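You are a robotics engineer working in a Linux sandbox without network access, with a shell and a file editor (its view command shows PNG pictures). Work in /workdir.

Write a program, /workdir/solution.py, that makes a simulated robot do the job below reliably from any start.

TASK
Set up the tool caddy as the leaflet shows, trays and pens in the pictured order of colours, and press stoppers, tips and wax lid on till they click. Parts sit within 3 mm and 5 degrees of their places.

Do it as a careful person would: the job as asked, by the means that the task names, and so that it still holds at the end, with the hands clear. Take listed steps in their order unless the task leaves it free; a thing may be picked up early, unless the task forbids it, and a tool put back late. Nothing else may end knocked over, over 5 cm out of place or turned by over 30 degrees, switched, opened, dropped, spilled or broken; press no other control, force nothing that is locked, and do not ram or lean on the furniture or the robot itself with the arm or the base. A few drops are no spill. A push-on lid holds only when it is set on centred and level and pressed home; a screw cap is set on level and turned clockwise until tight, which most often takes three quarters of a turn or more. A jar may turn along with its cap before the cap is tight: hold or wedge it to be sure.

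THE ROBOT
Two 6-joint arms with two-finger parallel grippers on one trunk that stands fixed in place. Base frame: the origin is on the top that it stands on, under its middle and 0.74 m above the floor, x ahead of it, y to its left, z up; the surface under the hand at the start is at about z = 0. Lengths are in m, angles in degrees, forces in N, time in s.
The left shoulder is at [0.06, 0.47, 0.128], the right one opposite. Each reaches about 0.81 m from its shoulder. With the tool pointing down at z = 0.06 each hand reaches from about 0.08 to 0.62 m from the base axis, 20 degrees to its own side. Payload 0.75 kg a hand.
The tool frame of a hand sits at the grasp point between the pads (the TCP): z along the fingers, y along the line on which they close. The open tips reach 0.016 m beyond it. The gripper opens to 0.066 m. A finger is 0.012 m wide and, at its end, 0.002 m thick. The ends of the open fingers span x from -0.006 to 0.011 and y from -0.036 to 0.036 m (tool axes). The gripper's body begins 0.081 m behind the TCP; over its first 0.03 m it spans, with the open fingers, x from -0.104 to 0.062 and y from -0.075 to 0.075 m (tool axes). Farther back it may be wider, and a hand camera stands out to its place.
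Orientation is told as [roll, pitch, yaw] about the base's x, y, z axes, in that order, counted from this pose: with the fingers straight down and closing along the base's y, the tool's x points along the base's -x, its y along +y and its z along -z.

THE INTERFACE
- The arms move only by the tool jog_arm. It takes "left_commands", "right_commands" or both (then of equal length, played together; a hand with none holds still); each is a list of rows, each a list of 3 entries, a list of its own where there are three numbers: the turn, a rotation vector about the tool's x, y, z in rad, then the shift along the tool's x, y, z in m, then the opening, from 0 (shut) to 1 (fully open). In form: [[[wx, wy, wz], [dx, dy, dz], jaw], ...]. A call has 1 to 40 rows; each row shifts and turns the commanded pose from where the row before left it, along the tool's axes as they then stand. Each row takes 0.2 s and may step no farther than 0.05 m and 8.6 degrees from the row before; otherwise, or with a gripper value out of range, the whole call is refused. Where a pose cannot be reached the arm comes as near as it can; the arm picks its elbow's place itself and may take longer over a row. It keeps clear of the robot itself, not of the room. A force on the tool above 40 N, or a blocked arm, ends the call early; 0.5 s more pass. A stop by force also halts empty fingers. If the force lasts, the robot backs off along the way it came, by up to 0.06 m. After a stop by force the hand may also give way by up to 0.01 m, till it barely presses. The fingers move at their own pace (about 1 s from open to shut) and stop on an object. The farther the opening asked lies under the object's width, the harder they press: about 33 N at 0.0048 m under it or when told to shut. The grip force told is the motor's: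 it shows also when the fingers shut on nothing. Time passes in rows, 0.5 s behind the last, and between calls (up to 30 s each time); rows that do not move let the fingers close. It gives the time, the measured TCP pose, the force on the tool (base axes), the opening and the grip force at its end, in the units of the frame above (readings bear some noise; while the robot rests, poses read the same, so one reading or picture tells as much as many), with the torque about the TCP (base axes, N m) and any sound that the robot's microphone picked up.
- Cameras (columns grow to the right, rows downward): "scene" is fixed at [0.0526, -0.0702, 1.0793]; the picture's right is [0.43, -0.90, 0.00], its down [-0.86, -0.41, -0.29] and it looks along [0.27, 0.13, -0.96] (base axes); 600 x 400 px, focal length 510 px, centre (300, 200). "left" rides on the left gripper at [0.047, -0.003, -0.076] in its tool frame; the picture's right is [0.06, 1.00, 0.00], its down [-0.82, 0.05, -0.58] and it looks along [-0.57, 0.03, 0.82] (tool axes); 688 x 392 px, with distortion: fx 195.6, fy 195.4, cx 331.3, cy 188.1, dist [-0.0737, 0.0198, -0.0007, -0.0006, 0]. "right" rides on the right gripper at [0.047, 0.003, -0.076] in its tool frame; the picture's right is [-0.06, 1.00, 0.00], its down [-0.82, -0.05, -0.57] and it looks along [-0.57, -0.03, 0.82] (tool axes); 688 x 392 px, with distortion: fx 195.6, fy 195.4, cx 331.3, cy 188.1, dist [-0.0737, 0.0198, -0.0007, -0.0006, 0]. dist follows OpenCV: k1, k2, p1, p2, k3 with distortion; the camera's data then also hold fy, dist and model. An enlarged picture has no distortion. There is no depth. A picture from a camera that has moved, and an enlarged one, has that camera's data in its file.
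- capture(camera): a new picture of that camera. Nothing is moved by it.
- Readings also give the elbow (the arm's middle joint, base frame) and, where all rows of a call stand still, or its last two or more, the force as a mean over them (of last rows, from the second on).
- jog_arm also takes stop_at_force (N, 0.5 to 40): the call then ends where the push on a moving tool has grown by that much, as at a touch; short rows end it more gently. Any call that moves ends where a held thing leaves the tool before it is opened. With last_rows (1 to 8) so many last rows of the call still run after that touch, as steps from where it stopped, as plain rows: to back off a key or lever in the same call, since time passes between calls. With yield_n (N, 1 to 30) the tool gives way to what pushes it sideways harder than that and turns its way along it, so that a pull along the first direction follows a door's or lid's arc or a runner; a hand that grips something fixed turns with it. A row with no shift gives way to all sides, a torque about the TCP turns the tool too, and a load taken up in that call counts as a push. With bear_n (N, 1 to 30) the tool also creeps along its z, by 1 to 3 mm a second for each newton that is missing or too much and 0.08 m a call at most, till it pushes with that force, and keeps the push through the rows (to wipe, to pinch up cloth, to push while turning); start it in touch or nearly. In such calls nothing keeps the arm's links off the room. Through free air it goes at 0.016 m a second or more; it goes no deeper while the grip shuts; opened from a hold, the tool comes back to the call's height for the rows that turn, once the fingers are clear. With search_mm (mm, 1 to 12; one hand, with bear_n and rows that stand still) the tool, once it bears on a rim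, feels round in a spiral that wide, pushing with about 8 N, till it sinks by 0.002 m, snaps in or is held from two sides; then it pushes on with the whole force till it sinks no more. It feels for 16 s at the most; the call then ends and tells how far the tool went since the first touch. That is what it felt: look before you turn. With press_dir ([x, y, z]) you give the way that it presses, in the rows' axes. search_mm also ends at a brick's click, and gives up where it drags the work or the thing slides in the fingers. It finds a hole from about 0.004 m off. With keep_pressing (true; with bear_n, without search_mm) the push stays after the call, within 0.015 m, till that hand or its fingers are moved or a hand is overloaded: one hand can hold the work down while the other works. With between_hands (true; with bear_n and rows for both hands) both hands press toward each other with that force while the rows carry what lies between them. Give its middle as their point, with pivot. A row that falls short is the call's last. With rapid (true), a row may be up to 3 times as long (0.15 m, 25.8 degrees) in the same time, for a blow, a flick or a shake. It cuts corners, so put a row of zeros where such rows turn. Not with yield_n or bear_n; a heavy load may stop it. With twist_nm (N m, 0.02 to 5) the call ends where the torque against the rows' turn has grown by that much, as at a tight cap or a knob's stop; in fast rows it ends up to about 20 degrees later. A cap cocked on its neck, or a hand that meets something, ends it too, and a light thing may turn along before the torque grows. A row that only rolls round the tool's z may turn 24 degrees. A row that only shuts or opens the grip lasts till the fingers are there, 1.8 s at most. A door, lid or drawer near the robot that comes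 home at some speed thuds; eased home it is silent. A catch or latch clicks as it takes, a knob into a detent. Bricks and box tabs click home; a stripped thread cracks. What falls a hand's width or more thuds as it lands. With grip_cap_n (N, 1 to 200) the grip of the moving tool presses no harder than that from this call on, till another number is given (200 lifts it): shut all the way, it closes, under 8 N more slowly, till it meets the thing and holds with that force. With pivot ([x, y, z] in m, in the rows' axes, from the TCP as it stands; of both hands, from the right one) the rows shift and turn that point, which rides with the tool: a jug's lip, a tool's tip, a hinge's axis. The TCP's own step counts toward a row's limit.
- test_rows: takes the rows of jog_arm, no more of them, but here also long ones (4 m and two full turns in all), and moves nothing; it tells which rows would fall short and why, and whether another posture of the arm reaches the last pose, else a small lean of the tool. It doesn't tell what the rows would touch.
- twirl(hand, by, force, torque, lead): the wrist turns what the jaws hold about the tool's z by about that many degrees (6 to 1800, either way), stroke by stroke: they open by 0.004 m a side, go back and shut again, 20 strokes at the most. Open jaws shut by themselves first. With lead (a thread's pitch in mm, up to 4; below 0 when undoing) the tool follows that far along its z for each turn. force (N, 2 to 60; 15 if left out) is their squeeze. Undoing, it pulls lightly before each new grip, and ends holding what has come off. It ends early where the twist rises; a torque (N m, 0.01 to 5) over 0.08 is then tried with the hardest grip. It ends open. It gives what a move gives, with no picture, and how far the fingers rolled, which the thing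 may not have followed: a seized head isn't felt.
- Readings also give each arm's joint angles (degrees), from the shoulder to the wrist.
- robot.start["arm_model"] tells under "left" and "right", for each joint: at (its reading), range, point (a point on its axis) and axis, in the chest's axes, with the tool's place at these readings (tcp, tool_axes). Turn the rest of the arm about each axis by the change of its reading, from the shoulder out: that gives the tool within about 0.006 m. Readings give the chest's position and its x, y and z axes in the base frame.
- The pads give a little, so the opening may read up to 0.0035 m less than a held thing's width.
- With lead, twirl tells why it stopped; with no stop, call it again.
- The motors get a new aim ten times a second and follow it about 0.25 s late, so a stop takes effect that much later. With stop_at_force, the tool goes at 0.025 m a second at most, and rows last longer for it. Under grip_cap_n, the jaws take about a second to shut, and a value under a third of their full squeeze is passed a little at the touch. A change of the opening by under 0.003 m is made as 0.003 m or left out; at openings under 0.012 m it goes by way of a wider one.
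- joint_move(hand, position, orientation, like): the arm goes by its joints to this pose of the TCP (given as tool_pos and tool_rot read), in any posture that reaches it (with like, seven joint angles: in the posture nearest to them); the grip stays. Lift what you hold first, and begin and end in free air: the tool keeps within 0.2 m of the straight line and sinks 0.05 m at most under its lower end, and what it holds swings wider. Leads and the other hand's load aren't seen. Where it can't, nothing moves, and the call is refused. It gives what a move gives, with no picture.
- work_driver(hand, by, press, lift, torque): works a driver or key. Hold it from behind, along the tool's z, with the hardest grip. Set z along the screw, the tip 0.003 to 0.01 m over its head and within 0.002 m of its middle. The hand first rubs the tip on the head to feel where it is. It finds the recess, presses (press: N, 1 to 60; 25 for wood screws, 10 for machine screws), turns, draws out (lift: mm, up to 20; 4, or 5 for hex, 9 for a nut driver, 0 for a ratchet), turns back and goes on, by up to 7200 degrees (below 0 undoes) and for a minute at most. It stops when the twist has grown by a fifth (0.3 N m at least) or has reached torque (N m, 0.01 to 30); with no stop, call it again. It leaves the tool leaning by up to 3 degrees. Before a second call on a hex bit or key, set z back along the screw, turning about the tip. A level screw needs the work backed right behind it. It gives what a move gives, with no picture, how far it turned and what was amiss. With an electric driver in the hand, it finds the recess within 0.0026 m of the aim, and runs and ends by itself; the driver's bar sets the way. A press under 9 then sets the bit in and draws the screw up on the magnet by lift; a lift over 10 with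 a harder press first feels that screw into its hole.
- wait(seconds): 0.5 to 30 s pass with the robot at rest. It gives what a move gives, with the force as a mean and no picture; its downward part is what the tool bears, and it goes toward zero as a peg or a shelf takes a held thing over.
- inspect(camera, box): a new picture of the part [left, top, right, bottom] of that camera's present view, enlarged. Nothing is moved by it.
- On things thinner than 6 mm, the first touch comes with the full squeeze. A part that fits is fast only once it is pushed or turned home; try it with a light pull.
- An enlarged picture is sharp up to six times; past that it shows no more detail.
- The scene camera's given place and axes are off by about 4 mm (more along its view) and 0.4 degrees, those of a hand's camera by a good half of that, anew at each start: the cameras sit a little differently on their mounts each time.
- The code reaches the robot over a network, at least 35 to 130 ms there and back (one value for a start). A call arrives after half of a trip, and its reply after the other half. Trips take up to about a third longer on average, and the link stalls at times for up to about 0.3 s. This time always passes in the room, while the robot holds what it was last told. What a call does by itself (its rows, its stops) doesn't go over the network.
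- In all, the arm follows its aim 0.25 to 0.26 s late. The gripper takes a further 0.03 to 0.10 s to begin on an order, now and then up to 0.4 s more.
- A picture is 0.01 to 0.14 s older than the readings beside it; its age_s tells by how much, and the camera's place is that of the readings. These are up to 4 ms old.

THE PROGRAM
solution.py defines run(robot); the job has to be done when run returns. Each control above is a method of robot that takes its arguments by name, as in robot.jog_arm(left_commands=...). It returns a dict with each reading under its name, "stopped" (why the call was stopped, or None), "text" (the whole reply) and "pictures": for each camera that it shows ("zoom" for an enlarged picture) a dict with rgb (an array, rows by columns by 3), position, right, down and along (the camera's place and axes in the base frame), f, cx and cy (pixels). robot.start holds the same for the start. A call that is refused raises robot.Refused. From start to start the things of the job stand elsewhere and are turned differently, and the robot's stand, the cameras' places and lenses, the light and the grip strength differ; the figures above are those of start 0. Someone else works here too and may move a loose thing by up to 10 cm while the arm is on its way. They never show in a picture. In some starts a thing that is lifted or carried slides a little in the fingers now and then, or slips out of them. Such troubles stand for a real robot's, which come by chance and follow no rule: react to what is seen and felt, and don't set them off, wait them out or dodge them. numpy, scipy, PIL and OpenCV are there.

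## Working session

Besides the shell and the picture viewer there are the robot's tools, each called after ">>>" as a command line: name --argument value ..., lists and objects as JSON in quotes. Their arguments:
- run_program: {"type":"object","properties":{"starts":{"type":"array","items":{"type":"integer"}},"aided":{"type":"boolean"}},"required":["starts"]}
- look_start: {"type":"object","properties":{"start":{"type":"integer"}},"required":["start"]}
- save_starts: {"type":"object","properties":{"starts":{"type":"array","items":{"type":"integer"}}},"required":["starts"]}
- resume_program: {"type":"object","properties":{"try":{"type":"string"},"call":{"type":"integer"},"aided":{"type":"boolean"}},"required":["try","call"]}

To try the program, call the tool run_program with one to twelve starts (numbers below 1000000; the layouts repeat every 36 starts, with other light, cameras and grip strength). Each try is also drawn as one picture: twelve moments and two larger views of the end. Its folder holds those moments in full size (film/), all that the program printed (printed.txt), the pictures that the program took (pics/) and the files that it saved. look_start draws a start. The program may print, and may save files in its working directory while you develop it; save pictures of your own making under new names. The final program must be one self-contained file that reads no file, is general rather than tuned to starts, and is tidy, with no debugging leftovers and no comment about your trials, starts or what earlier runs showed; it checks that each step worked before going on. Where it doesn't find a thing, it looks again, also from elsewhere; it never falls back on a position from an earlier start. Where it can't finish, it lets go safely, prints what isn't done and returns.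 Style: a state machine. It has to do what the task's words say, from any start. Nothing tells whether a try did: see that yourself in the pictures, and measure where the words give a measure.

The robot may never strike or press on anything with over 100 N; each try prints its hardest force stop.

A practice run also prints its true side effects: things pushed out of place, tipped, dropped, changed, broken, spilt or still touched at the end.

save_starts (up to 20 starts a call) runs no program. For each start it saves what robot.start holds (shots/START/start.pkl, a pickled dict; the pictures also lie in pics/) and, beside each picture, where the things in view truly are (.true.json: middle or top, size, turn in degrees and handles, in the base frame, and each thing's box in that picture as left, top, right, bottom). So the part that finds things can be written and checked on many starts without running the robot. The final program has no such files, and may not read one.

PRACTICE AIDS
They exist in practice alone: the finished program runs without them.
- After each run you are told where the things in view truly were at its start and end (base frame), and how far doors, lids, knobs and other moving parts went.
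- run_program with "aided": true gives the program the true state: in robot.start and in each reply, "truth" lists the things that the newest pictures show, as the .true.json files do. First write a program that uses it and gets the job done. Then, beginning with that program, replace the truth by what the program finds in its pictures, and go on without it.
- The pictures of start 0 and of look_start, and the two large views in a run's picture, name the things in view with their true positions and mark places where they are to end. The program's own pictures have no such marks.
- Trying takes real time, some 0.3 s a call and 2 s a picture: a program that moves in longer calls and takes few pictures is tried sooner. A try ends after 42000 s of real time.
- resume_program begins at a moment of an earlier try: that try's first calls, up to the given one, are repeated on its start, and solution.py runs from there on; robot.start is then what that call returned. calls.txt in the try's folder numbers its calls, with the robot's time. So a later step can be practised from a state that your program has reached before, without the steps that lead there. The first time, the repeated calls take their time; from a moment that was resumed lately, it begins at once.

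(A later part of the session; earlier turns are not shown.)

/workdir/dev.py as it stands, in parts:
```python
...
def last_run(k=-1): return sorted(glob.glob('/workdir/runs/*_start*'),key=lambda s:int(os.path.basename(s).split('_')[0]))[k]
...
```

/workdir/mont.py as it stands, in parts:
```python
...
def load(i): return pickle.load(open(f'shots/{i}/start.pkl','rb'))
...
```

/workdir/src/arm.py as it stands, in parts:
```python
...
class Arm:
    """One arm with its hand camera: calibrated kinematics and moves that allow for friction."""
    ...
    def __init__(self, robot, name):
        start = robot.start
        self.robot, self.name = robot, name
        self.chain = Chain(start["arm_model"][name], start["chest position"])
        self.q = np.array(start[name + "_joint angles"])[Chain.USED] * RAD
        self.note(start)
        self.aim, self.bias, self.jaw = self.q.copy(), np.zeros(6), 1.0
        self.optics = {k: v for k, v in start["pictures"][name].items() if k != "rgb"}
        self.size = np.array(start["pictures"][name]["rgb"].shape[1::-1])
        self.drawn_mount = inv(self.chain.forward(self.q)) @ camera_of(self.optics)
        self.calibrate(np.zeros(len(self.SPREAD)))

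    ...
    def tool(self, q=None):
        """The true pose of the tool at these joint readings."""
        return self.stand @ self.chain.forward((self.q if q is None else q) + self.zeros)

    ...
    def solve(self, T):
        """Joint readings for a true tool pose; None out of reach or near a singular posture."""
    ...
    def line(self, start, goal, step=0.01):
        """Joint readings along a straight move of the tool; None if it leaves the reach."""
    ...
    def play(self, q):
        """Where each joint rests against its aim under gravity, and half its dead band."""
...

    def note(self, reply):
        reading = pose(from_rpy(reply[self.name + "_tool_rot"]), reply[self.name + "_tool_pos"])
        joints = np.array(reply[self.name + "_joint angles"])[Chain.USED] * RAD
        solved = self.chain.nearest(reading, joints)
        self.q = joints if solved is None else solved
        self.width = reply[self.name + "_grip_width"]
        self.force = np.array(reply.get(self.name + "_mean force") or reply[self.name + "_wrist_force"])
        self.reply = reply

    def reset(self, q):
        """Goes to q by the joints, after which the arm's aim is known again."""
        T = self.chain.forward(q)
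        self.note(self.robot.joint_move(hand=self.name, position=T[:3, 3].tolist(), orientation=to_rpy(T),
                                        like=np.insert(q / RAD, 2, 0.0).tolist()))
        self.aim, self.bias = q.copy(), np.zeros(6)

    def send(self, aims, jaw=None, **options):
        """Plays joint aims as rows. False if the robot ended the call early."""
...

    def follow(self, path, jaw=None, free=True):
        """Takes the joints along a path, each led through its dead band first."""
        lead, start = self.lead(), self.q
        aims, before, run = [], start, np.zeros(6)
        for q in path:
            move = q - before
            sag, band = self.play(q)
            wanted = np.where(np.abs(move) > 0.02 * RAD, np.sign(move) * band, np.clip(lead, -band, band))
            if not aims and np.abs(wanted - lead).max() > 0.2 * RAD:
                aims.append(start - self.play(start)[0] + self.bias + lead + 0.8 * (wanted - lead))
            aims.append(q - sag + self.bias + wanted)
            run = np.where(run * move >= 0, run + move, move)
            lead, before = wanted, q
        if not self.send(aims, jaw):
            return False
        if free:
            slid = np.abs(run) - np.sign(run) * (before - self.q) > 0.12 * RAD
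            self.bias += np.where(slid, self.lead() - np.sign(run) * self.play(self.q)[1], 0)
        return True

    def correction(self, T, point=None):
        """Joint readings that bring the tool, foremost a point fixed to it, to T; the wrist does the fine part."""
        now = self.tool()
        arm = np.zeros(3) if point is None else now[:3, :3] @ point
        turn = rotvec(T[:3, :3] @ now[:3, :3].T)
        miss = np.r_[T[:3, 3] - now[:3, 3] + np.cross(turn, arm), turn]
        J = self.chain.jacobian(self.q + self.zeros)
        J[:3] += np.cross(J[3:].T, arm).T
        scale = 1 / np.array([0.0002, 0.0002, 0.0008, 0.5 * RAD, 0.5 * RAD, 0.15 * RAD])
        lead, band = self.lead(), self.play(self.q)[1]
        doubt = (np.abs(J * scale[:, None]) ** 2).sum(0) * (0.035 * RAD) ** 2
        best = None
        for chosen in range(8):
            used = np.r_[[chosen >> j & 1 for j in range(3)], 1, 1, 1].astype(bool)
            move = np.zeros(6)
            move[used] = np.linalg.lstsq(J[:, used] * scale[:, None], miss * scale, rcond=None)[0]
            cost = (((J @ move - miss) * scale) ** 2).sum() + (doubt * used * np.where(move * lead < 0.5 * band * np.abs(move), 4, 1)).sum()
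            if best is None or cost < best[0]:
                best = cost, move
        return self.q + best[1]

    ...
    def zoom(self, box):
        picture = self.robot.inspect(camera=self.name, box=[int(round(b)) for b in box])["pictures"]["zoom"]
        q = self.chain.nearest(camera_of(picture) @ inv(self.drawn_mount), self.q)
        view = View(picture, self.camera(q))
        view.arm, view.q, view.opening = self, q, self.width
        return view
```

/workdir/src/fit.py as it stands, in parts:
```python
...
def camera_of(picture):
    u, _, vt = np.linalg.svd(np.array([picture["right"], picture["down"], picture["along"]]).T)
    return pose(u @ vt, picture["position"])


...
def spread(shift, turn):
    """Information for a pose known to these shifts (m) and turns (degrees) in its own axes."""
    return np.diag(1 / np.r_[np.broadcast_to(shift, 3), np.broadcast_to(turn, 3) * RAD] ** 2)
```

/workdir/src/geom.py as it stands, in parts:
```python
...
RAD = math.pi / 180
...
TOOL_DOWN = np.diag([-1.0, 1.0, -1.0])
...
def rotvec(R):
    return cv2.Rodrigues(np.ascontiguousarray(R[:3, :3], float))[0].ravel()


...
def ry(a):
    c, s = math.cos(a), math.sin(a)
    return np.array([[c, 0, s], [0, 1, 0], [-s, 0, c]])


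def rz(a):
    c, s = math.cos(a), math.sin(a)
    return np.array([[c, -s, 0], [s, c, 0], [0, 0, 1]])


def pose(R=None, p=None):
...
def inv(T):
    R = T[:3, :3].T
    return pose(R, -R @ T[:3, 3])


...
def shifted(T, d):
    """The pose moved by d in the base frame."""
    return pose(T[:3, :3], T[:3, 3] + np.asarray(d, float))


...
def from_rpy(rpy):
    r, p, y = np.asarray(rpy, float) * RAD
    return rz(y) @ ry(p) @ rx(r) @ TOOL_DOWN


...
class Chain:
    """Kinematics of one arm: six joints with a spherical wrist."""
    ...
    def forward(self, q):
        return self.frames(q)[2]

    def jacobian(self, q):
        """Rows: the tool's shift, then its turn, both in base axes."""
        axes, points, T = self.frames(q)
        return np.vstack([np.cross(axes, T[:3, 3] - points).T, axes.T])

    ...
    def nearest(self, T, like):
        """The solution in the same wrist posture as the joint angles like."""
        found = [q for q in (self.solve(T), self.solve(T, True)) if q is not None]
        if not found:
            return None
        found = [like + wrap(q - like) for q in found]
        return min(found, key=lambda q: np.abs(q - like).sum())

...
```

View /workdir/v/a.png

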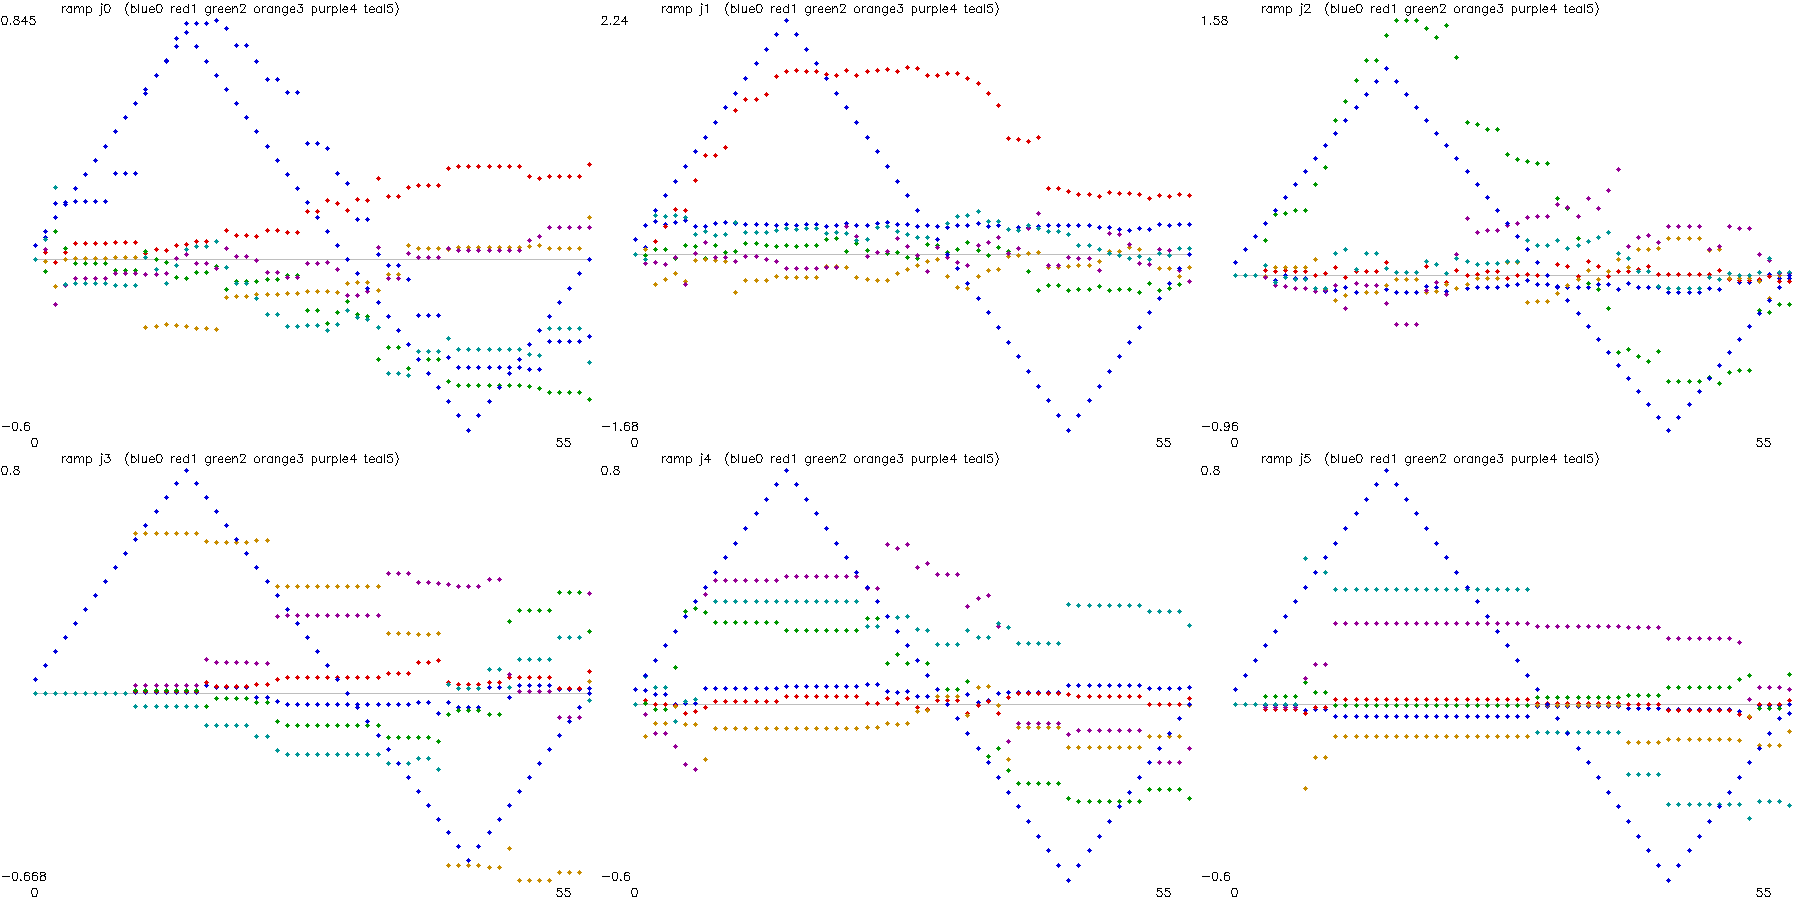

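```bash
cd /workdir && cat > t6.py <<'E'
from dev import *
L=pickle.load(open(last_run()+'/log.pkl','rb')); ims=[]
for j in (0,3,5):
    S=[s for s in L if s[0]==j]; J0=np.array(S[0][3])[[0,1,3,4,5,6]]
    for s in S[:44:1 if j==0 else 2]: print(j,round(s[1],2),(s[2]-S[0][2]).round(2),(np.array(s[3])[[0,1,3,4,5,6]]-J0).round(1),s[4])
E
python3 t6.py
```

```text
0 0.05 [0. 0. 0. 0. 0. 0.] [0. 0. 0. 0. 0. 0.] [-5.2  9.8 -1.3]
0 0.1 [ 0.08  0.02 -0.04 -0.01  0.04  0.07] [0.1 0.  0.  0.  0.  0.1] [-4.2  8.8 -1. ]
0 0.15 [ 0.2  -0.01  0.1  -0.1  -0.16  0.25] [ 0.1  0.   0.  -0.1  0.   0.2] [-1.8  4.6 -0.1]
0 0.2 [ 0.19  0.02  0.04  0.   -0.09 -0.09] [ 0.1  0.   0.   0.   0.  -0.1] [-2.7  6.2 -0.1]
0 0.25 [ 0.2   0.06 -0.01  0.   -0.07 -0.08] [ 0.1  0.   0.   0.   0.  -0.1] [-4.2  9.2 -1. ]
0 0.3 [ 0.2   0.06 -0.01  0.   -0.07 -0.08] [ 0.1  0.   0.   0.   0.  -0.1] [-5.2  9.5 -1.2]
0 0.35 [ 0.2   0.06 -0.01  0.   -0.07 -0.08] [ 0.1  0.   0.   0.   0.  -0.1] [-4.7  9.1 -1.2]
0 0.4 [ 0.2   0.06 -0.01  0.   -0.07 -0.08] [ 0.1  0.   0.   0.   0.  -0.1] [-4.1  9.5 -1. ]
0 0.45 [ 0.3   0.06 -0.04  0.01 -0.05 -0.09] [ 0.2  0.   0.   0.   0.  -0.1] [-2.2  5.7  0.4]
0 0.5 [ 0.3   0.06 -0.04  0.01 -0.05 -0.09] [ 0.2  0.   0.   0.   0.  -0.1] [-2.7  5.5 -0.1]
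0 0.55 [ 0.3   0.06 -0.04  0.01 -0.05 -0.09] [ 0.2  0.   0.   0.   0.  -0.1] [-1.7  5.6 -0.1]
0 0.6 [ 0.59  0.02  0.03 -0.24 -0.05  0.01] [ 0.5  0.   0.  -0.2  0.  -0.1] [-2.8  5.7 -0.2]
0 0.65 [ 0.65  0.04 -0.   -0.24 -0.05 -0.03] [ 0.6  0.   0.  -0.2  0.  -0.1] [-2.8  7.1 -0.3]
0 0.7 [ 0.7   0.03 -0.01 -0.23 -0.05 -0.08] [ 0.6  0.   0.  -0.2  0.  -0.1] [-1.8  7.1 -1. ]
0 0.75 [ 0.78  0.05 -0.06 -0.23  0.   -0.02] [ 0.7  0.   0.  -0.2  0.   0. ] [-1.6  2.7  1.1]
0 0.8 [ 0.83  0.05 -0.06 -0.24  0.02  0.03] [ 0.8  0.   0.  -0.2  0.   0. ] [-3.5  8.1 -0.1]
0 0.75 [ 0.83  0.06 -0.05 -0.24 -0.01  0.05] [ 0.8  0.   0.  -0.2  0.   0. ] [-3.5  6.8 -0.2]
0 0.7 [ 0.83  0.06 -0.05 -0.24 -0.01  0.05] [ 0.8  0.   0.  -0.2  0.   0. ] [-2.4  7.5  0.4]
0 0.65 [ 0.84  0.06 -0.02 -0.24 -0.03  0.06] [ 0.8  0.   0.  -0.2  0.   0. ] [-4.2  7.1  0.1]
0 0.6 [ 0.81  0.1  -0.11 -0.13  0.04 -0.03] [ 0.8  0.   0.  -0.2  0.   0. ] [-3.1  8.3 -0.1]
0 0.55 [ 0.75  0.08 -0.08 -0.13  0.01 -0.08] [ 0.7  0.1  0.  -0.2  0.   0. ] [-4.7  8.2 -0.3]
0 0.5 [ 0.75  0.08 -0.08 -0.13  0.01 -0.08] [ 0.7  0.1  0.  -0.2  0.   0. ] [-4.3  7.5 -0.7]
0 0.45 [ 0.7   0.08 -0.08 -0.12 -0.   -0.14] [ 0.6  0.1  0.  -0.2  0.  -0.1] [-3.6  7.1 -1.5]
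0 0.4 [ 0.63  0.1  -0.07 -0.12 -0.05 -0.19] [ 0.6  0.1  0.  -0.2  0.  -0.1] [-3.9  7.  -0.6]
0 0.35 [ 0.63  0.1  -0.07 -0.12 -0.05 -0.19] [ 0.6  0.1  0.  -0.2  0.  -0.1] [-4.5  7.5 -0.7]
0 0.3 [ 0.59  0.09 -0.05 -0.12 -0.06 -0.24] [ 0.5  0.1  0.  -0.2  0.  -0.2] [-4.1  6.9 -0.1]
0 0.25 [ 0.59  0.09 -0.05 -0.12 -0.06 -0.24] [ 0.5  0.1  0.  -0.2  0.  -0.2] [-4.5  6.3  0.4]
0 0.2 [ 0.41  0.17 -0.18 -0.11 -0.01 -0.23] [ 0.4  0.1 -0.1 -0.1  0.  -0.2] [-4.4  9.8 -0.6]
0 0.15 [ 0.41  0.17 -0.18 -0.11 -0.01 -0.23] [ 0.4  0.1 -0.1 -0.1  0.  -0.2] [-5.4  9.2 -2. ]
0 0.1 [ 0.39  0.21 -0.22 -0.11 -0.01 -0.25] [ 0.4  0.1 -0.2 -0.1  0.  -0.2] [-4.8  9.  -1.3]
0 0.05 [ 0.3   0.2  -0.19 -0.12 -0.03 -0.23] [ 0.3  0.2 -0.2 -0.1  0.  -0.2] [-5.7  8.8 -1.5]
0 0.0 [ 0.27  0.17 -0.15 -0.08 -0.12 -0.18] [ 0.2  0.2 -0.3 -0.1  0.  -0.2] [-4.6  9.  -1.5]
0 -0.05 [ 0.14  0.21 -0.19 -0.08 -0.13 -0.21] [ 0.1  0.2 -0.3 -0.1  0.  -0.2] [-5.8  8.8 -0.9]
0 -0.1 [ 0.14  0.21 -0.2  -0.08 -0.11 -0.21] [ 0.1  0.2 -0.3 -0.1  0.  -0.2] [-5.5  9.2 -1.9]
0 -0.15 [ 0.02  0.29 -0.35 -0.11  0.04 -0.24] [ 0.   0.2 -0.3 -0.1  0.  -0.3] [-2.1  4.8 -0.2]
0 -0.2 [-0.02  0.22 -0.31 -0.05 -0.07 -0.4 ] [-0.1  0.2 -0.4  0.   0.  -0.4] [-4.8  9.3 -1.7]
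0 -0.25 [-0.02  0.22 -0.31 -0.05 -0.07 -0.4 ] [-0.1  0.2 -0.4  0.   0.  -0.4] [-5.3  9.7 -1.9]
0 -0.3 [-0.07  0.26 -0.38  0.05  0.02 -0.41] [-0.1  0.2 -0.4  0.   0.  -0.3] [-3.3  6.8  0.1]
0 -0.35 [-0.19  0.26 -0.35  0.04  0.01 -0.32] [-0.2  0.2 -0.4  0.   0.  -0.3] [-3.6  6.8 -0.4]
0 -0.4 [-0.19  0.26 -0.35  0.04  0.01 -0.32] [-0.2  0.2 -0.4  0.   0.  -0.3] [-3.5  5.5  0.1]
0 -0.45 [-0.19  0.26 -0.35  0.04  0.01 -0.32] [-0.2  0.2 -0.4  0.   0.  -0.3] [-3.9  6.   0. ]
0 -0.5 [-0.34  0.32 -0.43  0.04  0.04 -0.28] [-0.4  0.3 -0.4  0.   0.  -0.3] [-5.2  9.5 -1.3]
0 -0.55 [-0.38  0.33 -0.44  0.04  0.03 -0.32] [-0.4  0.3 -0.4  0.   0.  -0.3] [-3.4  5.  -0.2]
0 -0.6 [-0.38  0.33 -0.44  0.04  0.03 -0.32] [-0.4  0.3 -0.4  0.   0.  -0.3] [-3.4  5.1  0.3]
3 0.05 [0. 0. 0. 0. 0. 0.] [0. 0. 0. 0. 0. 0.] [ 0.2 -2.2 -0.2]
3 0.15 [0. 0. 0. 0. 0. 0.] [0. 0. 0. 0. 0. 0.] [ 2.3 -3.4  1.4]
3 0.25 [0. 0. 0. 0. 0. 0.] [0. 0. 0. 0. 0. 0.] [ 2.1 -2.9  1. ]
3 0.35 [0. 0. 0. 0. 0. 0.] [0. 0. 0. 0. 0. 0.] [ 0.1 -2.2  0.4]
3 0.45 [0. 0. 0. 0. 0. 0.] [0. 0. 0. 0. 0. 0.] [ 1.4 -1.4  0.9]
3 0.55 [ 0.    0.01  0.01  0.57  0.03 -0.05] [ 0.   0.   0.   0.6  0.  -0.1] [ 1.9 -2.4  0.6]
3 0.65 [ 0.    0.01  0.01  0.57  0.03 -0.05] [ 0.   0.   0.   0.6  0.  -0.1] [ 1.4 -3.   0.4]
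3 0.75 [ 0.    0.01  0.01  0.57  0.03 -0.05] [ 0.   0.   0.   0.6  0.  -0.1] [ 1.3 -2.2  1.1]
3 0.75 [ 0.    0.01  0.01  0.57  0.03 -0.05] [ 0.   0.   0.   0.6  0.  -0.1] [ 0.8 -2.8  0.1]
3 0.65 [ 0.02  0.02 -0.02  0.54  0.11 -0.12] [ 0.   0.   0.   0.6  0.  -0.2] [-0.8  1.7  0. ]
3 0.55 [ 0.02  0.02 -0.02  0.54  0.11 -0.12] [ 0.   0.   0.   0.6  0.  -0.2] [-1.   1.9 -0.8]
3 0.45 [-0.02  0.03 -0.03  0.55  0.11 -0.16] [ 0.   0.   0.   0.6  0.  -0.3] [-2.   0.9 -0.1]
3 0.35 [-0.03  0.05 -0.1   0.38  0.28 -0.21] [ 0.   0.   0.   0.4  0.1 -0.3] [-0.4  2.6 -0.6]
3 0.25 [-0.04  0.06 -0.11  0.38  0.28 -0.22] [ 0.   0.   0.   0.4  0.1 -0.3] [-0.6  0.7 -0.4]
3 0.15 [-0.04  0.06 -0.11  0.38  0.28 -0.22] [ 0.   0.   0.   0.4  0.1 -0.3] [-0.9  1.5  0.2]
3 0.05 [-0.04  0.06 -0.11  0.38  0.28 -0.22] [ 0.   0.   0.   0.4  0.1 -0.3] [ 0.1  0.6 -0.6]
3 -0.05 [-0.04  0.06 -0.11  0.38  0.28 -0.22] [ 0.   0.   0.   0.4  0.1 -0.3] [-0.7  1.2  1.1]
3 -0.15 [-0.04  0.06 -0.11  0.38  0.28 -0.22] [ 0.   0.   0.   0.4  0.1 -0.3] [-1.3  1.  -0.8]
3 -0.25 [-0.04  0.07 -0.16  0.22  0.43 -0.25] [ 0.   0.   0.   0.2  0.2 -0.3] [ 0.5 -1.3 -0.1]
3 -0.35 [-0.03  0.11 -0.16  0.21  0.4  -0.23] [ 0.   0.   0.   0.2  0.2 -0.3] [ 1.5 -3.   1. ]
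3 -0.45 [-0.07  0.12 -0.17  0.21  0.39 -0.27] [ 0.   0.   0.   0.2  0.2 -0.3] [-1.7  0.9  0.3]
3 -0.55 [-0.05  0.03 -0.06 -0.62  0.38  0.02] [ 0.   0.   0.  -0.6  0.3  0. ] [ 2.2 -1.9  0.2]
5 0.05 [0. 0. 0. 0. 0. 0.] [0. 0. 0. 0. 0. 0.] [ 0.8 -1.3  0.8]
5 0.15 [0. 0. 0. 0. 0. 0.] [0. 0. 0. 0. 0. 0.] [ 1.7 -2.   0.1]
5 0.25 [-0.01 -0.02  0.03 -0.   -0.01 -0.  ] [0. 0. 0. 0. 0. 0.] [ 0.7 -2.3  0.2]
5 0.35 [-0.01 -0.02  0.03 -0.   -0.01 -0.  ] [0. 0. 0. 0. 0. 0.] [ 0.8 -2.3  0.4]
5 0.45 [-0.02 -0.01  0.04 -0.18  0.14  0.45] [ 0.   0.   0.  -0.1  0.2  0.5] [ 1.7 -1.8 -0.2]
5 0.55 [-0.04  0.02 -0.01 -0.11  0.27  0.39] [ 0.   0.   0.  -0.1  0.2  0.5] [-1.1  2.   0.1]
5 0.65 [-0.04  0.02 -0.01 -0.11  0.27  0.39] [ 0.   0.   0.  -0.1  0.2  0.5] [-0.5  0.8 -0.5]
5 0.75 [-0.04  0.02 -0.01 -0.11  0.27  0.39] [ 0.   0.   0.  -0.1  0.2  0.5] [ 2.1 -3.8  0.4]
5 0.75 [-0.04  0.02 -0.01 -0.11  0.27  0.39] [ 0.   0.   0.  -0.1  0.2  0.5] [ 2.8 -2.6  1.4]
5 0.65 [-0.04  0.02 -0.01 -0.11  0.27  0.39] [ 0.   0.   0.  -0.1  0.2  0.5] [-1.3  0.9 -0.6]
5 0.55 [-0.04  0.02 -0.01 -0.11  0.27  0.39] [ 0.   0.   0.  -0.1  0.2  0.5] [-0.1  0.1 -1. ]
5 0.45 [-0.04  0.02 -0.01 -0.11  0.27  0.39] [ 0.   0.   0.  -0.1  0.2  0.5] [-0.5  0.7 -0.1]
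5 0.35 [-0.04  0.02 -0.01 -0.11  0.27  0.39] [ 0.   0.   0.  -0.1  0.2  0.5] [-0.9  0.9 -0.4]
5 0.25 [-0.04  0.02 -0.01 -0.11  0.27  0.39] [ 0.   0.   0.  -0.1  0.2  0.5] [0.3 1.  0.1]
5 0.15 [-0.04  0.02 -0.01 -0.11  0.27  0.39] [ 0.   0.   0.  -0.1  0.2  0.5] [-0.2  1.7 -0.5]
5 0.05 [-0.01  0.    0.02 -0.01  0.27 -0.09] [ 0.   0.   0.   0.   0.2 -0.1] [-0.3  0.7  0.6]
5 -0.05 [-0.01  0.    0.02 -0.01  0.27 -0.09] [ 0.   0.   0.   0.   0.2 -0.1] [ 0.3  0.4 -0.1]
5 -0.15 [-0.01  0.    0.02 -0.01  0.27 -0.09] [ 0.   0.   0.   0.   0.2 -0.1] [0.1 0.4 0.5]
5 -0.25 [-0.01  0.    0.02 -0.01  0.27 -0.09] [ 0.   0.   0.   0.   0.2 -0.1] [-0.4  0.6  0. ]
5 -0.35 [-0.01  0.    0.02 -0.01  0.27 -0.09] [ 0.   0.   0.   0.   0.2 -0.1] [ 0.2  0.3 -0.1]
5 -0.45 [-0.01 -0.    0.03 -0.13  0.26 -0.24] [ 0.   0.   0.  -0.1  0.2 -0.2] [ 0.2 -0.3 -0.5]
5 -0.55 [-0.01 -0.    0.03 -0.13  0.26 -0.24] [ 0.   0.   0.  -0.1  0.2 -0.2] [0.2 0.2 0.5]
```

```bash
cd /workdir && python3 - <<'E'
s=open('src/arm.py').read()
a=s.index('    def note(self, reply):'); b=s.index('    def reset(self, q):')
s=s[:a]+'''    def fuse(self, reading):
        """The joint angles that agree best with their own readings and with a reading of the tool."""
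        T = self.chain.forward(self.joints)
        miss = np.r_[reading[:3, 3] - T[:3, 3], rotvec(reading[:3, :3] @ T[:3, :3].T)]
        J = self.chain.jacobian(self.joints)
        noise = spread(0.00012, 0.12)
        return self.joints + np.linalg.solve(J.T @ noise @ J + np.eye(6) / (0.04 * RAD) ** 2, J.T @ noise @ miss)

    def note(self, reply):
        self.joints = np.array(reply[self.name + "_joint angles"])[Chain.USED] * RAD
        self.q = self.fuse(pose(from_rpy(reply[self.name + "_tool_rot"]), reply[self.name + "_tool_pos"]))
        self.width = reply[self.name + "_grip_width"]
        self.force = np.array(reply.get(self.name + "_mean force") or reply[self.name + "_wrist_force"])
        self.reply = reply

'''+s[b:]
s=s.replace('''        self.q = np.array(start[name + "_joint angles"])[Chain.USED] * RAD
''','')
s=s.replace('''q = self.chain.nearest(camera_of(picture) @ inv(self.drawn_mount), self.q)''','''q = self.fuse(camera_of(picture) @ inv(self.drawn_mount))''')
a=s.index('    def follow(self'); b=s.index('    def correction(')
s=s[:a]+'''    def follow(self, path, jaw=None, free=True):
        """Takes the joints along a path, each led through its dead band first."""
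        lead, start = self.lead(), self.q
        aims, before, run = [], start, np.zeros(6)
        for q in path:
            move = q - before
            sag, band = self.play(q)
            way = np.sign(move)
            least = band * np.where(np.abs(run + move) > 1.0 * RAD, 1.0, self.F)
            wanted = np.where(np.abs(move) > self.MIN * RAD, way * np.clip(way * lead, least, band + 0.3 * RAD),
                              np.clip(lead, -band * self.H, band * self.H))
            if self.TAKE and not aims and np.abs(wanted - lead).max() > 0.2 * RAD:
                aims.append(start - self.play(start)[0] + self.bias + lead + 0.8 * (wanted - lead))
            aims.append(q - sag + self.bias + wanted)
            run = np.where(run * move >= 0, run + move, move)
            lead, before = wanted, q
        if not self.send(aims, jaw):
            return False
        if free:
            slid = np.abs(run) - np.sign(run) * (before - self.q) > 1.0 * RAD
            self.bias += 0.25 * np.where(slid, self.lead() - np.sign(run) * self.play(self.q)[1], 0)
        return True

'''+s[b:]
open('src/arm.py','w').write(s)
E
cat > solution.py <<'E'
import sys,time; sys.path.insert(0,'/workdir')
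from dev import *
from arm import *
def run(robot):
    rng=np.random.default_rng(); log=[]; t0=time.time()
    a=Arm(robot,'left'); b=Arm(robot,'right')
    b.reset(b.solve(pose(TOOL_DOWN,[0.33,-0.47,0.3])))
    a.reset(a.solve(pose(TOOL_DOWN,[0.33,0.2,0.2])))
    def go(path,tag):
        s=dict(tag=tag,var=var,q0=a.q,aim0=a.aim,lead0=a.lead(),want=path[-1],t0=a.reply['t'],w0=time.time())
        ok=a.follow(path); s.update(q=a.q,aim=a.aim,bias=a.bias.copy(),lead=a.lead(),ok=ok,t=a.reply['t'],w=time.time(),joints=a.joints,err=np.r_[a.tool()[:3,3]-T[:3,3],rotvec(a.tool()[:3,:3]@T[:3,:3].T)]); log.append(s)
    for i in range(40):
        var=dict(F=rng.choice([0.2,0.55,0.9]),MIN=rng.choice([0.02,0.07]),H=rng.choice([0.5,1.0]),TAKE=rng.choice([0,1]),slow=rng.choice([1,3])); a.__dict__.update(var)
        while True:
            T=pose(rz(rng.uniform(-1,1))@ry(rng.uniform(-.6,.2))@TOOL_DOWN,[rng.uniform(.25,.36),rng.uniform(-.08,.15),0.09])
            if a.solve(T) is not None and a.solve(shifted(T,[0,0,.02])) is not None: break
        U=T; T=shifted(U,[0,0,.02]); q=a.solve(T); go([q+(a.q-q)*s for s in(0.1,0.02,0)],'a transit'); T=U
        go(a.line(a.tool(),T,0.007),'b down')
        ramp=lambda q:[a.q+(q-a.q)*(k+1)/var['slow'] for k in range(var['slow'])]
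        for k in range(3): go(ramp(a.solve(T)),f'fix{k}')
        T=shifted(a.tool(),[0,0,-0.004])
        go(ramp(a.solve(T)),f'step')
    pickle.dump(log,open('log.pkl','wb')); print(time.time()-t0)
E
cat > t6.py <<'E'
from dev import *
L=sum([pickle.load(open(last_run(k)+'/log.pkl','rb')) for k in (-1,-2,-3,-4)],[])
def show(n,S):
    E=np.array([s['err'] for s in S])*np.r_[[1000]*3,[1/RAD]*3]; Q=np.array([s['q']-s['want'] for s in S])/RAD; h=np.hypot(E[:,0],E[:,1])
    print(n,len(S),'xy med/90',np.percentile(h,[50,90]).round(2),'z',E[:,2].mean().round(2),E[:,2].std().round(2),'q mean',Q.mean(0).round(2),'sd',Q.std(0).round(2))
for tag in sorted(set(s['tag'] for s in L)): show(tag,[s for s in L if s['tag']==tag])
for tags in (('fix1','fix2'),('step',)):
  for k in L[0]['var']:
    for v in sorted(set(s['var'][k] for s in L)): show(f'{tags[0]} {k}={v}',[s for s in L if s['tag'] in tags and s['var'][k]==v])
print(np.array([s['bias'] for s in L[::100]])/RAD)
E
```

```text
(no output)
```

>>> run_program --starts '[0,1,2,4]'

```text
start 0: the program ran to its end; ended at 341 s after 242 calls; force stops 0; side effects: none; picture: runs/013_start0/film.png
truly, at the start (base frame, m): tool caddy middle [0.334, 0.005, 0.017], turned -91.0 degrees; spouted tray middle [0.258, 0.269, 0.009], turned 154.0 degrees; spouted tray middle [0.12, 0.113, 0.009], turned -9.0 degrees; spouted tray middle [0.379, 0.41, 0.009], turned 52.0 degrees; spouted tray middle [0.469, 0.205, 0.009], turned 5.0 degrees; resin pen middle [0.252, -0.351, 0.019], turned -80.0 degrees; resin pen middle [0.236, -0.255, 0.019], turned -80.0 degrees; resin pen middle [0.244, -0.304, 0.019], turned -80.0 degrees; wax pot middle [0.193, -0.163, 0.011], turned 42.0 degrees; spout stopper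 middle [0.385, 0.303, 0.005], turned 79.0 degrees; spout stopper middle [0.155, 0.299, 0.005], turned -133.0 degrees; spout stopper middle [0.546, 0.283, 0.005], turned -39.0 degrees; spout stopper middle [0.395, 0.175, 0.005], turned 30.0 degrees; placer tip middle [0.362, -0.171, 0.007], turned 131.0 degrees; placer tip middle [0.355, -0.292, 0.007], turned -114.0 degrees; placer tip middle [0.359, -0.443, 0.007], turned 107.0 degrees
truly, at the end (base frame, m): tool caddy middle [0.334, 0.005, 0.017], turned -91.0 degrees; spouted tray middle [0.258, 0.269, 0.009], turned 154.0 degrees; spouted tray middle [0.12, 0.113, 0.009], turned -9.0 degrees; spouted tray middle [0.379, 0.41, 0.009], turned 52.0 degrees; spouted tray middle [0.469, 0.205, 0.009], turned 5.0 degrees; resin pen middle [0.252, -0.351, 0.019], turned -80.0 degrees; resin pen middle [0.236, -0.255, 0.019], turned -80.0 degrees; resin pen middle [0.244, -0.304, 0.019], turned -80.0 degrees; wax pot middle [0.193, -0.163, 0.011], turned 42.0 degrees; spout stopper middle [0.385, 0.303, 0.005], turned 79.0 degrees; spout stopper middle [0.155, 0.299, 0.005], turned -133.0 degrees; spout stopper middle [0.546, 0.283, 0.005], turned -39.0 degrees; spout stopper middle [0.395, 0.175, 0.005], turned 30.0 degrees; placer tip middle [0.362, -0.171, 0.007], turned 131.0 degrees; placer tip middle [0.355, -0.292, 0.007], turned -114.0 degrees; placer tip middle [0.359, -0.443, 0.007], turned 107.0 degrees
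252.72767043113708

start 1: the program ran to its end; ended at 326 s after 242 calls; force stops 0; side effects: none; picture: runs/013_start1/film.png
truly, at the start (base frame, m): tool caddy middle [0.377, -0.056, 0.017], turned -99.0 degrees; spouted tray middle [0.231, 0.185, 0.009], turned -145.0 degrees; spouted tray middle [0.16, 0.319, 0.009], turned -149.0 degrees; spouted tray middle [0.38, 0.291, 0.009], turned 156.0 degrees; spouted tray middle [0.146, -0.025, 0.009], turned 82.0 degrees; resin pen middle [0.222, -0.356, 0.019], turned -52.0 degrees; resin pen middle [0.162, -0.28, 0.019], turned -52.0 degrees; resin pen middle [0.192, -0.319, 0.019], turned -52.0 degrees; wax pot middle [0.13, -0.106, 0.011], turned 152.0 degrees; spout stopper middle [0.446, 0.366, 0.005], turned -164.0 degrees; spout stopper middle [0.417, 0.209, 0.005], turned 31.0 degrees; spout stopper middle [0.31, 0.244, 0.005], turned 169.0 degrees; spout stopper middle [0.356, 0.144, 0.005], turned 145.0 degrees; placer tip middle [0.21, -0.108, 0.007], turned -48.0 degrees; placer tip middle [0.372, -0.427, 0.007], turned -1.0 degrees; placer tip middle [0.349, -0.294, 0.007], turned -134.0 degrees
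truly, at the end (base frame, m): tool caddy middle [0.377, -0.056, 0.017], turned -99.0 degrees; spouted tray middle [0.231, 0.185, 0.009], turned -145.0 degrees; spouted tray middle [0.16, 0.319, 0.009], turned -149.0 degrees; spouted tray middle [0.38, 0.291, 0.009], turned 156.0 degrees; spouted tray middle [0.146, -0.025, 0.009], turned 82.0 degrees; resin pen middle [0.222, -0.356, 0.019], turned -52.0 degrees; resin pen middle [0.162, -0.28, 0.019], turned -52.0 degrees; resin pen middle [0.192, -0.319, 0.019], turned -52.0 degrees; wax pot middle [0.13, -0.106, 0.011], turned 152.0 degrees; spout stopper middle [0.446, 0.366, 0.005], turned -164.0 degrees; spout stopper middle [0.417, 0.209, 0.005], turned 31.0 degrees; spout stopper middle [0.31, 0.244, 0.005], turned 169.0 degrees; spout stopper middle [0.356, 0.144, 0.005], turned 145.0 degrees; placer tip middle [0.21, -0.108, 0.007], turned -48.0 degrees; placer tip middle [0.372, -0.427, 0.007], turned -1.0 degrees; placer tip middle [0.349, -0.294, 0.007], turned -134.0 degrees
243.11794686317444

start 2: the program ran to its end; ended at 311 s after 242 calls; force stops 0; side effects: none; picture: runs/013_start2/film.png
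truly, at the start (base frame, m): tool caddy middle [0.349, -0.027, 0.017], turned -92.0 degrees; spouted tray middle [0.382, 0.427, 0.009], turned -54.0 degrees; spouted tray middle [0.219, 0.173, 0.009], turned 8.0 degrees; spouted tray middle [0.626, 0.252, 0.009], turned 124.0 degrees; spouted tray middle [0.172, 0.042, 0.009], turned -85.0 degrees; resin pen middle [0.242, -0.365, 0.019], turned -89.0 degrees; resin pen middle [0.24, -0.267, 0.019], turned -89.0 degrees; resin pen middle [0.241, -0.317, 0.019], turned -89.0 degrees; wax pot middle [0.196, -0.169, 0.011], turned -74.0 degrees; spout stopper middle [0.473, 0.225, 0.005], turned 123.0 degrees; spout stopper middle [0.295, 0.273, 0.005], turned 56.0 degrees; spout stopper middle [0.297, 0.369, 0.005], turned 62.0 degrees; spout stopper middle [0.403, 0.156, 0.005], turned -137.0 degrees; placer tip middle [0.47, -0.004, 0.007], turned -161.0 degrees; placer tip middle [0.421, -0.272, 0.007], turned -159.0 degrees; wax pot lid middle [0.449, -0.21, 0.006], turned -147.0 degrees
truly, at the end (base frame, m): tool caddy middle [0.313, -0.074, 0.017], turned -92.0 degrees; spouted tray middle [0.382, 0.427, 0.009], turned -54.0 degrees; spouted tray middle [0.219, 0.173, 0.009], turned 8.0 degrees; spouted tray middle [0.626, 0.252, 0.009], turned 124.0 degrees; spouted tray middle [0.172, 0.042, 0.009], turned -85.0 degrees; resin pen middle [0.242, -0.365, 0.019], turned -89.0 degrees; resin pen middle [0.24, -0.267, 0.019], turned -89.0 degrees; resin pen middle [0.241, -0.317, 0.019], turned -89.0 degrees; wax pot middle [0.196, -0.169, 0.011], turned -74.0 degrees; spout stopper middle [0.473, 0.225, 0.005], turned 123.0 degrees; spout stopper middle [0.295, 0.273, 0.005], turned 56.0 degrees;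 spout stopper middle [0.297, 0.369, 0.005], turned 62.0 degrees; spout stopper middle [0.403, 0.156, 0.005], turned -137.0 degrees; placer tip middle [0.47, -0.004, 0.007], turned -161.0 degrees; placer tip middle [0.555, -0.378, 0.007], turned -164.0 degrees; placer tip middle [0.421, -0.272, 0.007], turned -159.0 degrees
230.2314167022705

start 4: the program ran to its end; ended at 318 s after 242 calls; force stops 0; side effects: none; picture: runs/013_start4/film.png
truly, at the start (base frame, m): tool caddy middle [0.314, -0.059, 0.017], turned -90.0 degrees; spouted tray middle [0.4, 0.243, 0.009], turned 52.0 degrees; spouted tray middle [0.284, 0.277, 0.009], turned 132.0 degrees; spouted tray middle [0.406, 0.355, 0.009], turned -162.0 degrees; spouted tray middle [0.158, 0.17, 0.009], turned -86.0 degrees; resin pen middle [0.417, -0.405, 0.019], turned -63.0 degrees; resin pen middle [0.373, -0.317, 0.019], turned -63.0 degrees; resin pen middle [0.396, -0.362, 0.019], turned -63.0 degrees; wax pot middle [0.443, -0.185, 0.011], turned -20.0 degrees; spout stopper middle [0.336, 0.41, 0.005], turned -13.0 degrees; spout stopper middle [0.22, 0.422, 0.005], turned -119.0 degrees; spout stopper middle [0.408, 0.147, 0.005], turned -10.0 degrees; spout stopper middle [0.548, 0.33, 0.005], turned 37.0 degrees; placer tip middle [0.177, -0.198, 0.007], turned 97.0 degrees; placer tip middle [0.229, -0.332, 0.007], turned -93.0 degrees; placer tip middle [0.266, -0.292, 0.007], turned 77.0 degrees
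truly, at the end (base frame, m): tool caddy middle [0.314, -0.059, 0.017], turned -90.0 degrees; spouted tray middle [0.4, 0.243, 0.009], turned 52.0 degrees; spouted tray middle [0.284, 0.277, 0.009], turned 132.0 degrees; spouted tray middle [0.406, 0.355, 0.009], turned -162.0 degrees; spouted tray middle [0.158, 0.17, 0.009], turned -86.0 degrees; resin pen middle [0.417, -0.405, 0.019], turned -63.0 degrees; resin pen middle [0.373, -0.317, 0.019], turned -63.0 degrees; resin pen middle [0.396, -0.362, 0.019], turned -63.0 degrees; wax pot middle [0.443, -0.185, 0.011], turned -20.0 degrees; spout stopper middle [0.336, 0.41, 0.005], turned -13.0 degrees; spout stopper middle [0.22, 0.422, 0.005], turned -119.0 degrees; spout stopper middle [0.408, 0.147, 0.005], turned -10.0 degrees; spout stopper middle [0.548, 0.33, 0.005], turned 37.0 degrees; placer tip middle [0.177, -0.198, 0.007], turned 97.0 degrees; placer tip middle [0.229, -0.332, 0.007], turned -93.0 degrees; placer tip middle [0.266, -0.292, 0.007], turned 77.0 degrees
232.23800039291382
```

```bash
cd /workdir && python3 t6.py
```

```text
a transit 160 xy med/90 [0.97 1.83] z -0.21 1.16 q mean [-0.01  0.03 -0.01  0.01  0.02 -0.02] sd [0.11 0.21 0.33 0.16 0.24 0.25]
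b down 160 xy med/90 [0.88 1.6 ] z 0.36 2.15 q mean [ 0.   -0.08  0.06  0.01 -0.04  0.02] sd [0.1  0.27 0.33 0.17 0.27 0.23]
fix0 160 xy med/90 [0.79 1.72] z -1.33 1.54 q mean [ 0.01  0.08  0.13 -0.03 -0.08  0.03] sd [0.08 0.16 0.26 0.15 0.24 0.18]
fix1 160 xy med/90 [0.72 1.46] z -0.58 1.46 q mean [-0.    0.08 -0.02  0.02  0.03 -0.03] sd [0.07 0.13 0.25 0.16 0.23 0.16]
fix2 160 xy med/90 [0.73 1.44] z -0.12 1.16 q mean [-0.    0.05 -0.06  0.03  0.04 -0.01] sd [0.06 0.14 0.26 0.17 0.21 0.18]
step 160 xy med/90 [0.71 1.44] z 1.53 1.82 q mean [ 0.   -0.17 -0.02  0.   -0.05  0.  ] sd [0.04 0.12 0.3  0.11 0.26 0.15]
fix1 F=0.2 100 xy med/90 [0.77 1.4 ] z -0.66 1.36 q mean [-0.    0.11 -0.05  0.03  0.07 -0.04] sd [0.07 0.13 0.25 0.17 0.23 0.17]
fix1 F=0.55 106 xy med/90 [0.74 1.41] z -0.41 1.31 q mean [ 0.01  0.08 -0.06  0.01  0.04 -0.01] sd [0.07 0.15 0.27 0.17 0.22 0.17]
fix1 F=0.9 114 xy med/90 [0.65 1.46] z -0.03 1.26 q mean [-0.02  0.   -0.01  0.03  0.   -0.02] sd [0.06 0.11 0.25 0.17 0.21 0.16]
fix1 MIN=0.02 172 xy med/90 [0.75 1.48] z -0.41 1.35 q mean [-0.    0.09 -0.07  0.03  0.05 -0.05] sd [0.07 0.13 0.25 0.17 0.21 0.18]
fix1 MIN=0.07 148 xy med/90 [0.71 1.4 ] z -0.29 1.31 q mean [-0.    0.04 -0.    0.01  0.02  0.01] sd [0.06 0.14 0.26 0.16 0.23 0.15]
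fix1 H=0.5 152 xy med/90 [0.76 1.37] z -0.29 1.26 q mean [ 0.    0.05 -0.04  0.03  0.04 -0.02] sd [0.06 0.12 0.22 0.16 0.21 0.15]
fix1 H=1.0 168 xy med/90 [0.72 1.47] z -0.41 1.4 q mean [-0.    0.07 -0.04  0.02  0.03 -0.02] sd [0.07 0.15 0.29 0.17 0.23 0.18]
fix1 TAKE=0 170 xy med/90 [0.67 1.46] z -0.25 1.38 q mean [-0.    0.08 -0.08  0.01  0.04 -0.01] sd [0.06 0.12 0.26 0.15 0.24 0.16]
fix1 TAKE=1 150 xy med/90 [0.77 1.39] z -0.47 1.27 q mean [ 0.    0.05  0.01  0.03  0.03 -0.03] sd [0.07 0.15 0.25 0.18 0.2  0.18]
fix1 slow=1 170 xy med/90 [0.74 1.39] z -0.45 1.49 q mean [ 0.    0.09 -0.06  0.02  0.07 -0.01] sd [0.06 0.14 0.27 0.16 0.24 0.18]
fix1 slow=3 150 xy med/90 [0.72 1.47] z -0.25 1.13 q mean [-0.01  0.04 -0.01  0.03 -0.   -0.03] sd [0.07 0.12 0.25 0.18 0.2  0.16]
step F=0.2 50 xy med/90 [1.12 2.05] z 2.65 1.49 q mean [ 0.   -0.23 -0.16  0.01 -0.01 -0.01] sd [0.04 0.11 0.25 0.09 0.25 0.13]
step F=0.55 53 xy med/90 [0.65 1.38] z 1.98 1.44 q mean [-0.   -0.2  -0.05 -0.01 -0.02  0.01] sd [0.05 0.1  0.25 0.15 0.24 0.19]
step F=0.9 57 xy med/90 [0.56 1.  ] z 0.14 1.5 q mean [ 0.01 -0.09  0.13  0.   -0.12  0.01] sd [0.04 0.09 0.33 0.09 0.27 0.13]
step MIN=0.02 86 xy med/90 [0.65 1.42] z 1.56 1.73 q mean [ 0.01 -0.18 -0.01 -0.02 -0.04  0.03] sd [0.04 0.13 0.3  0.13 0.26 0.16]
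step MIN=0.07 74 xy med/90 [0.84 1.43] z 1.51 1.92 q mean [-0.   -0.16 -0.03  0.02 -0.06 -0.02] sd [0.03 0.11 0.31 0.09 0.26 0.13]
step H=0.5 76 xy med/90 [0.77 1.65] z 1.79 1.82 q mean [ 0.   -0.19 -0.04  0.   -0.05 -0.01] sd [0.02 0.11 0.31 0.09 0.26 0.12]
step H=1.0 84 xy med/90 [0.7  1.37] z 1.3 1.8 q mean [ 0.   -0.15 -0.01 -0.   -0.06  0.02] sd [0.05 0.12 0.3  0.13 0.26 0.17]
step TAKE=0 85 xy med/90 [0.7  1.45] z 1.66 1.73 q mean [ 0.01 -0.18 -0.03  0.   -0.05  0.  ] sd [0.04 0.11 0.28 0.09 0.26 0.13]
step TAKE=1 75 xy med/90 [0.76 1.39] z 1.39 1.92 q mean [-0.   -0.16 -0.01 -0.   -0.06  0.  ] sd [0.04 0.13 0.33 0.14 0.26 0.17]
step slow=1 85 xy med/90 [0.86 1.46] z 1.61 1.86 q mean [-0.   -0.17 -0.04  0.01 -0.06  0.  ] sd [0.05 0.12 0.3  0.13 0.26 0.16]
step slow=3 75 xy med/90 [0.61 1.34] z 1.45 1.77 q mean [ 0.01 -0.17 -0.   -0.01 -0.04  0.  ] sd [0.03 0.12 0.3  0.09 0.26 0.14]
[[ 0.0435  0.017  -0.0464 -0.0631  0.0529  0.036 ]
 [ 0.0113 -0.1917  0.7046 -0.0422 -0.6062  0.0855]
 [ 0.1232 -0.2423  0.4346 -0.0546 -0.2046  0.0921]
 [ 0.0426  0.0703 -0.1328  0.0325  0.0299  0.0566]
 [ 0.0329  0.3313 -0.5602 -0.1625  0.2594 -0.0777]
 [ 0.01   -0.1909  0.2054 -0.0363 -0.0778 -0.0739]
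 [ 0.0027 -0.0921  0.0883 -0.1434  0.0181  0.1765]
 [ 0.0429  0.0274 -0.06   -0.1177  0.146   0.1322]
 [-0.0226  0.0338  0.0424 -0.025  -0.118  -0.0027]
 [-0.0116 -0.2026  0.3977 -0.0141 -0.2738 -0.0228]]
```

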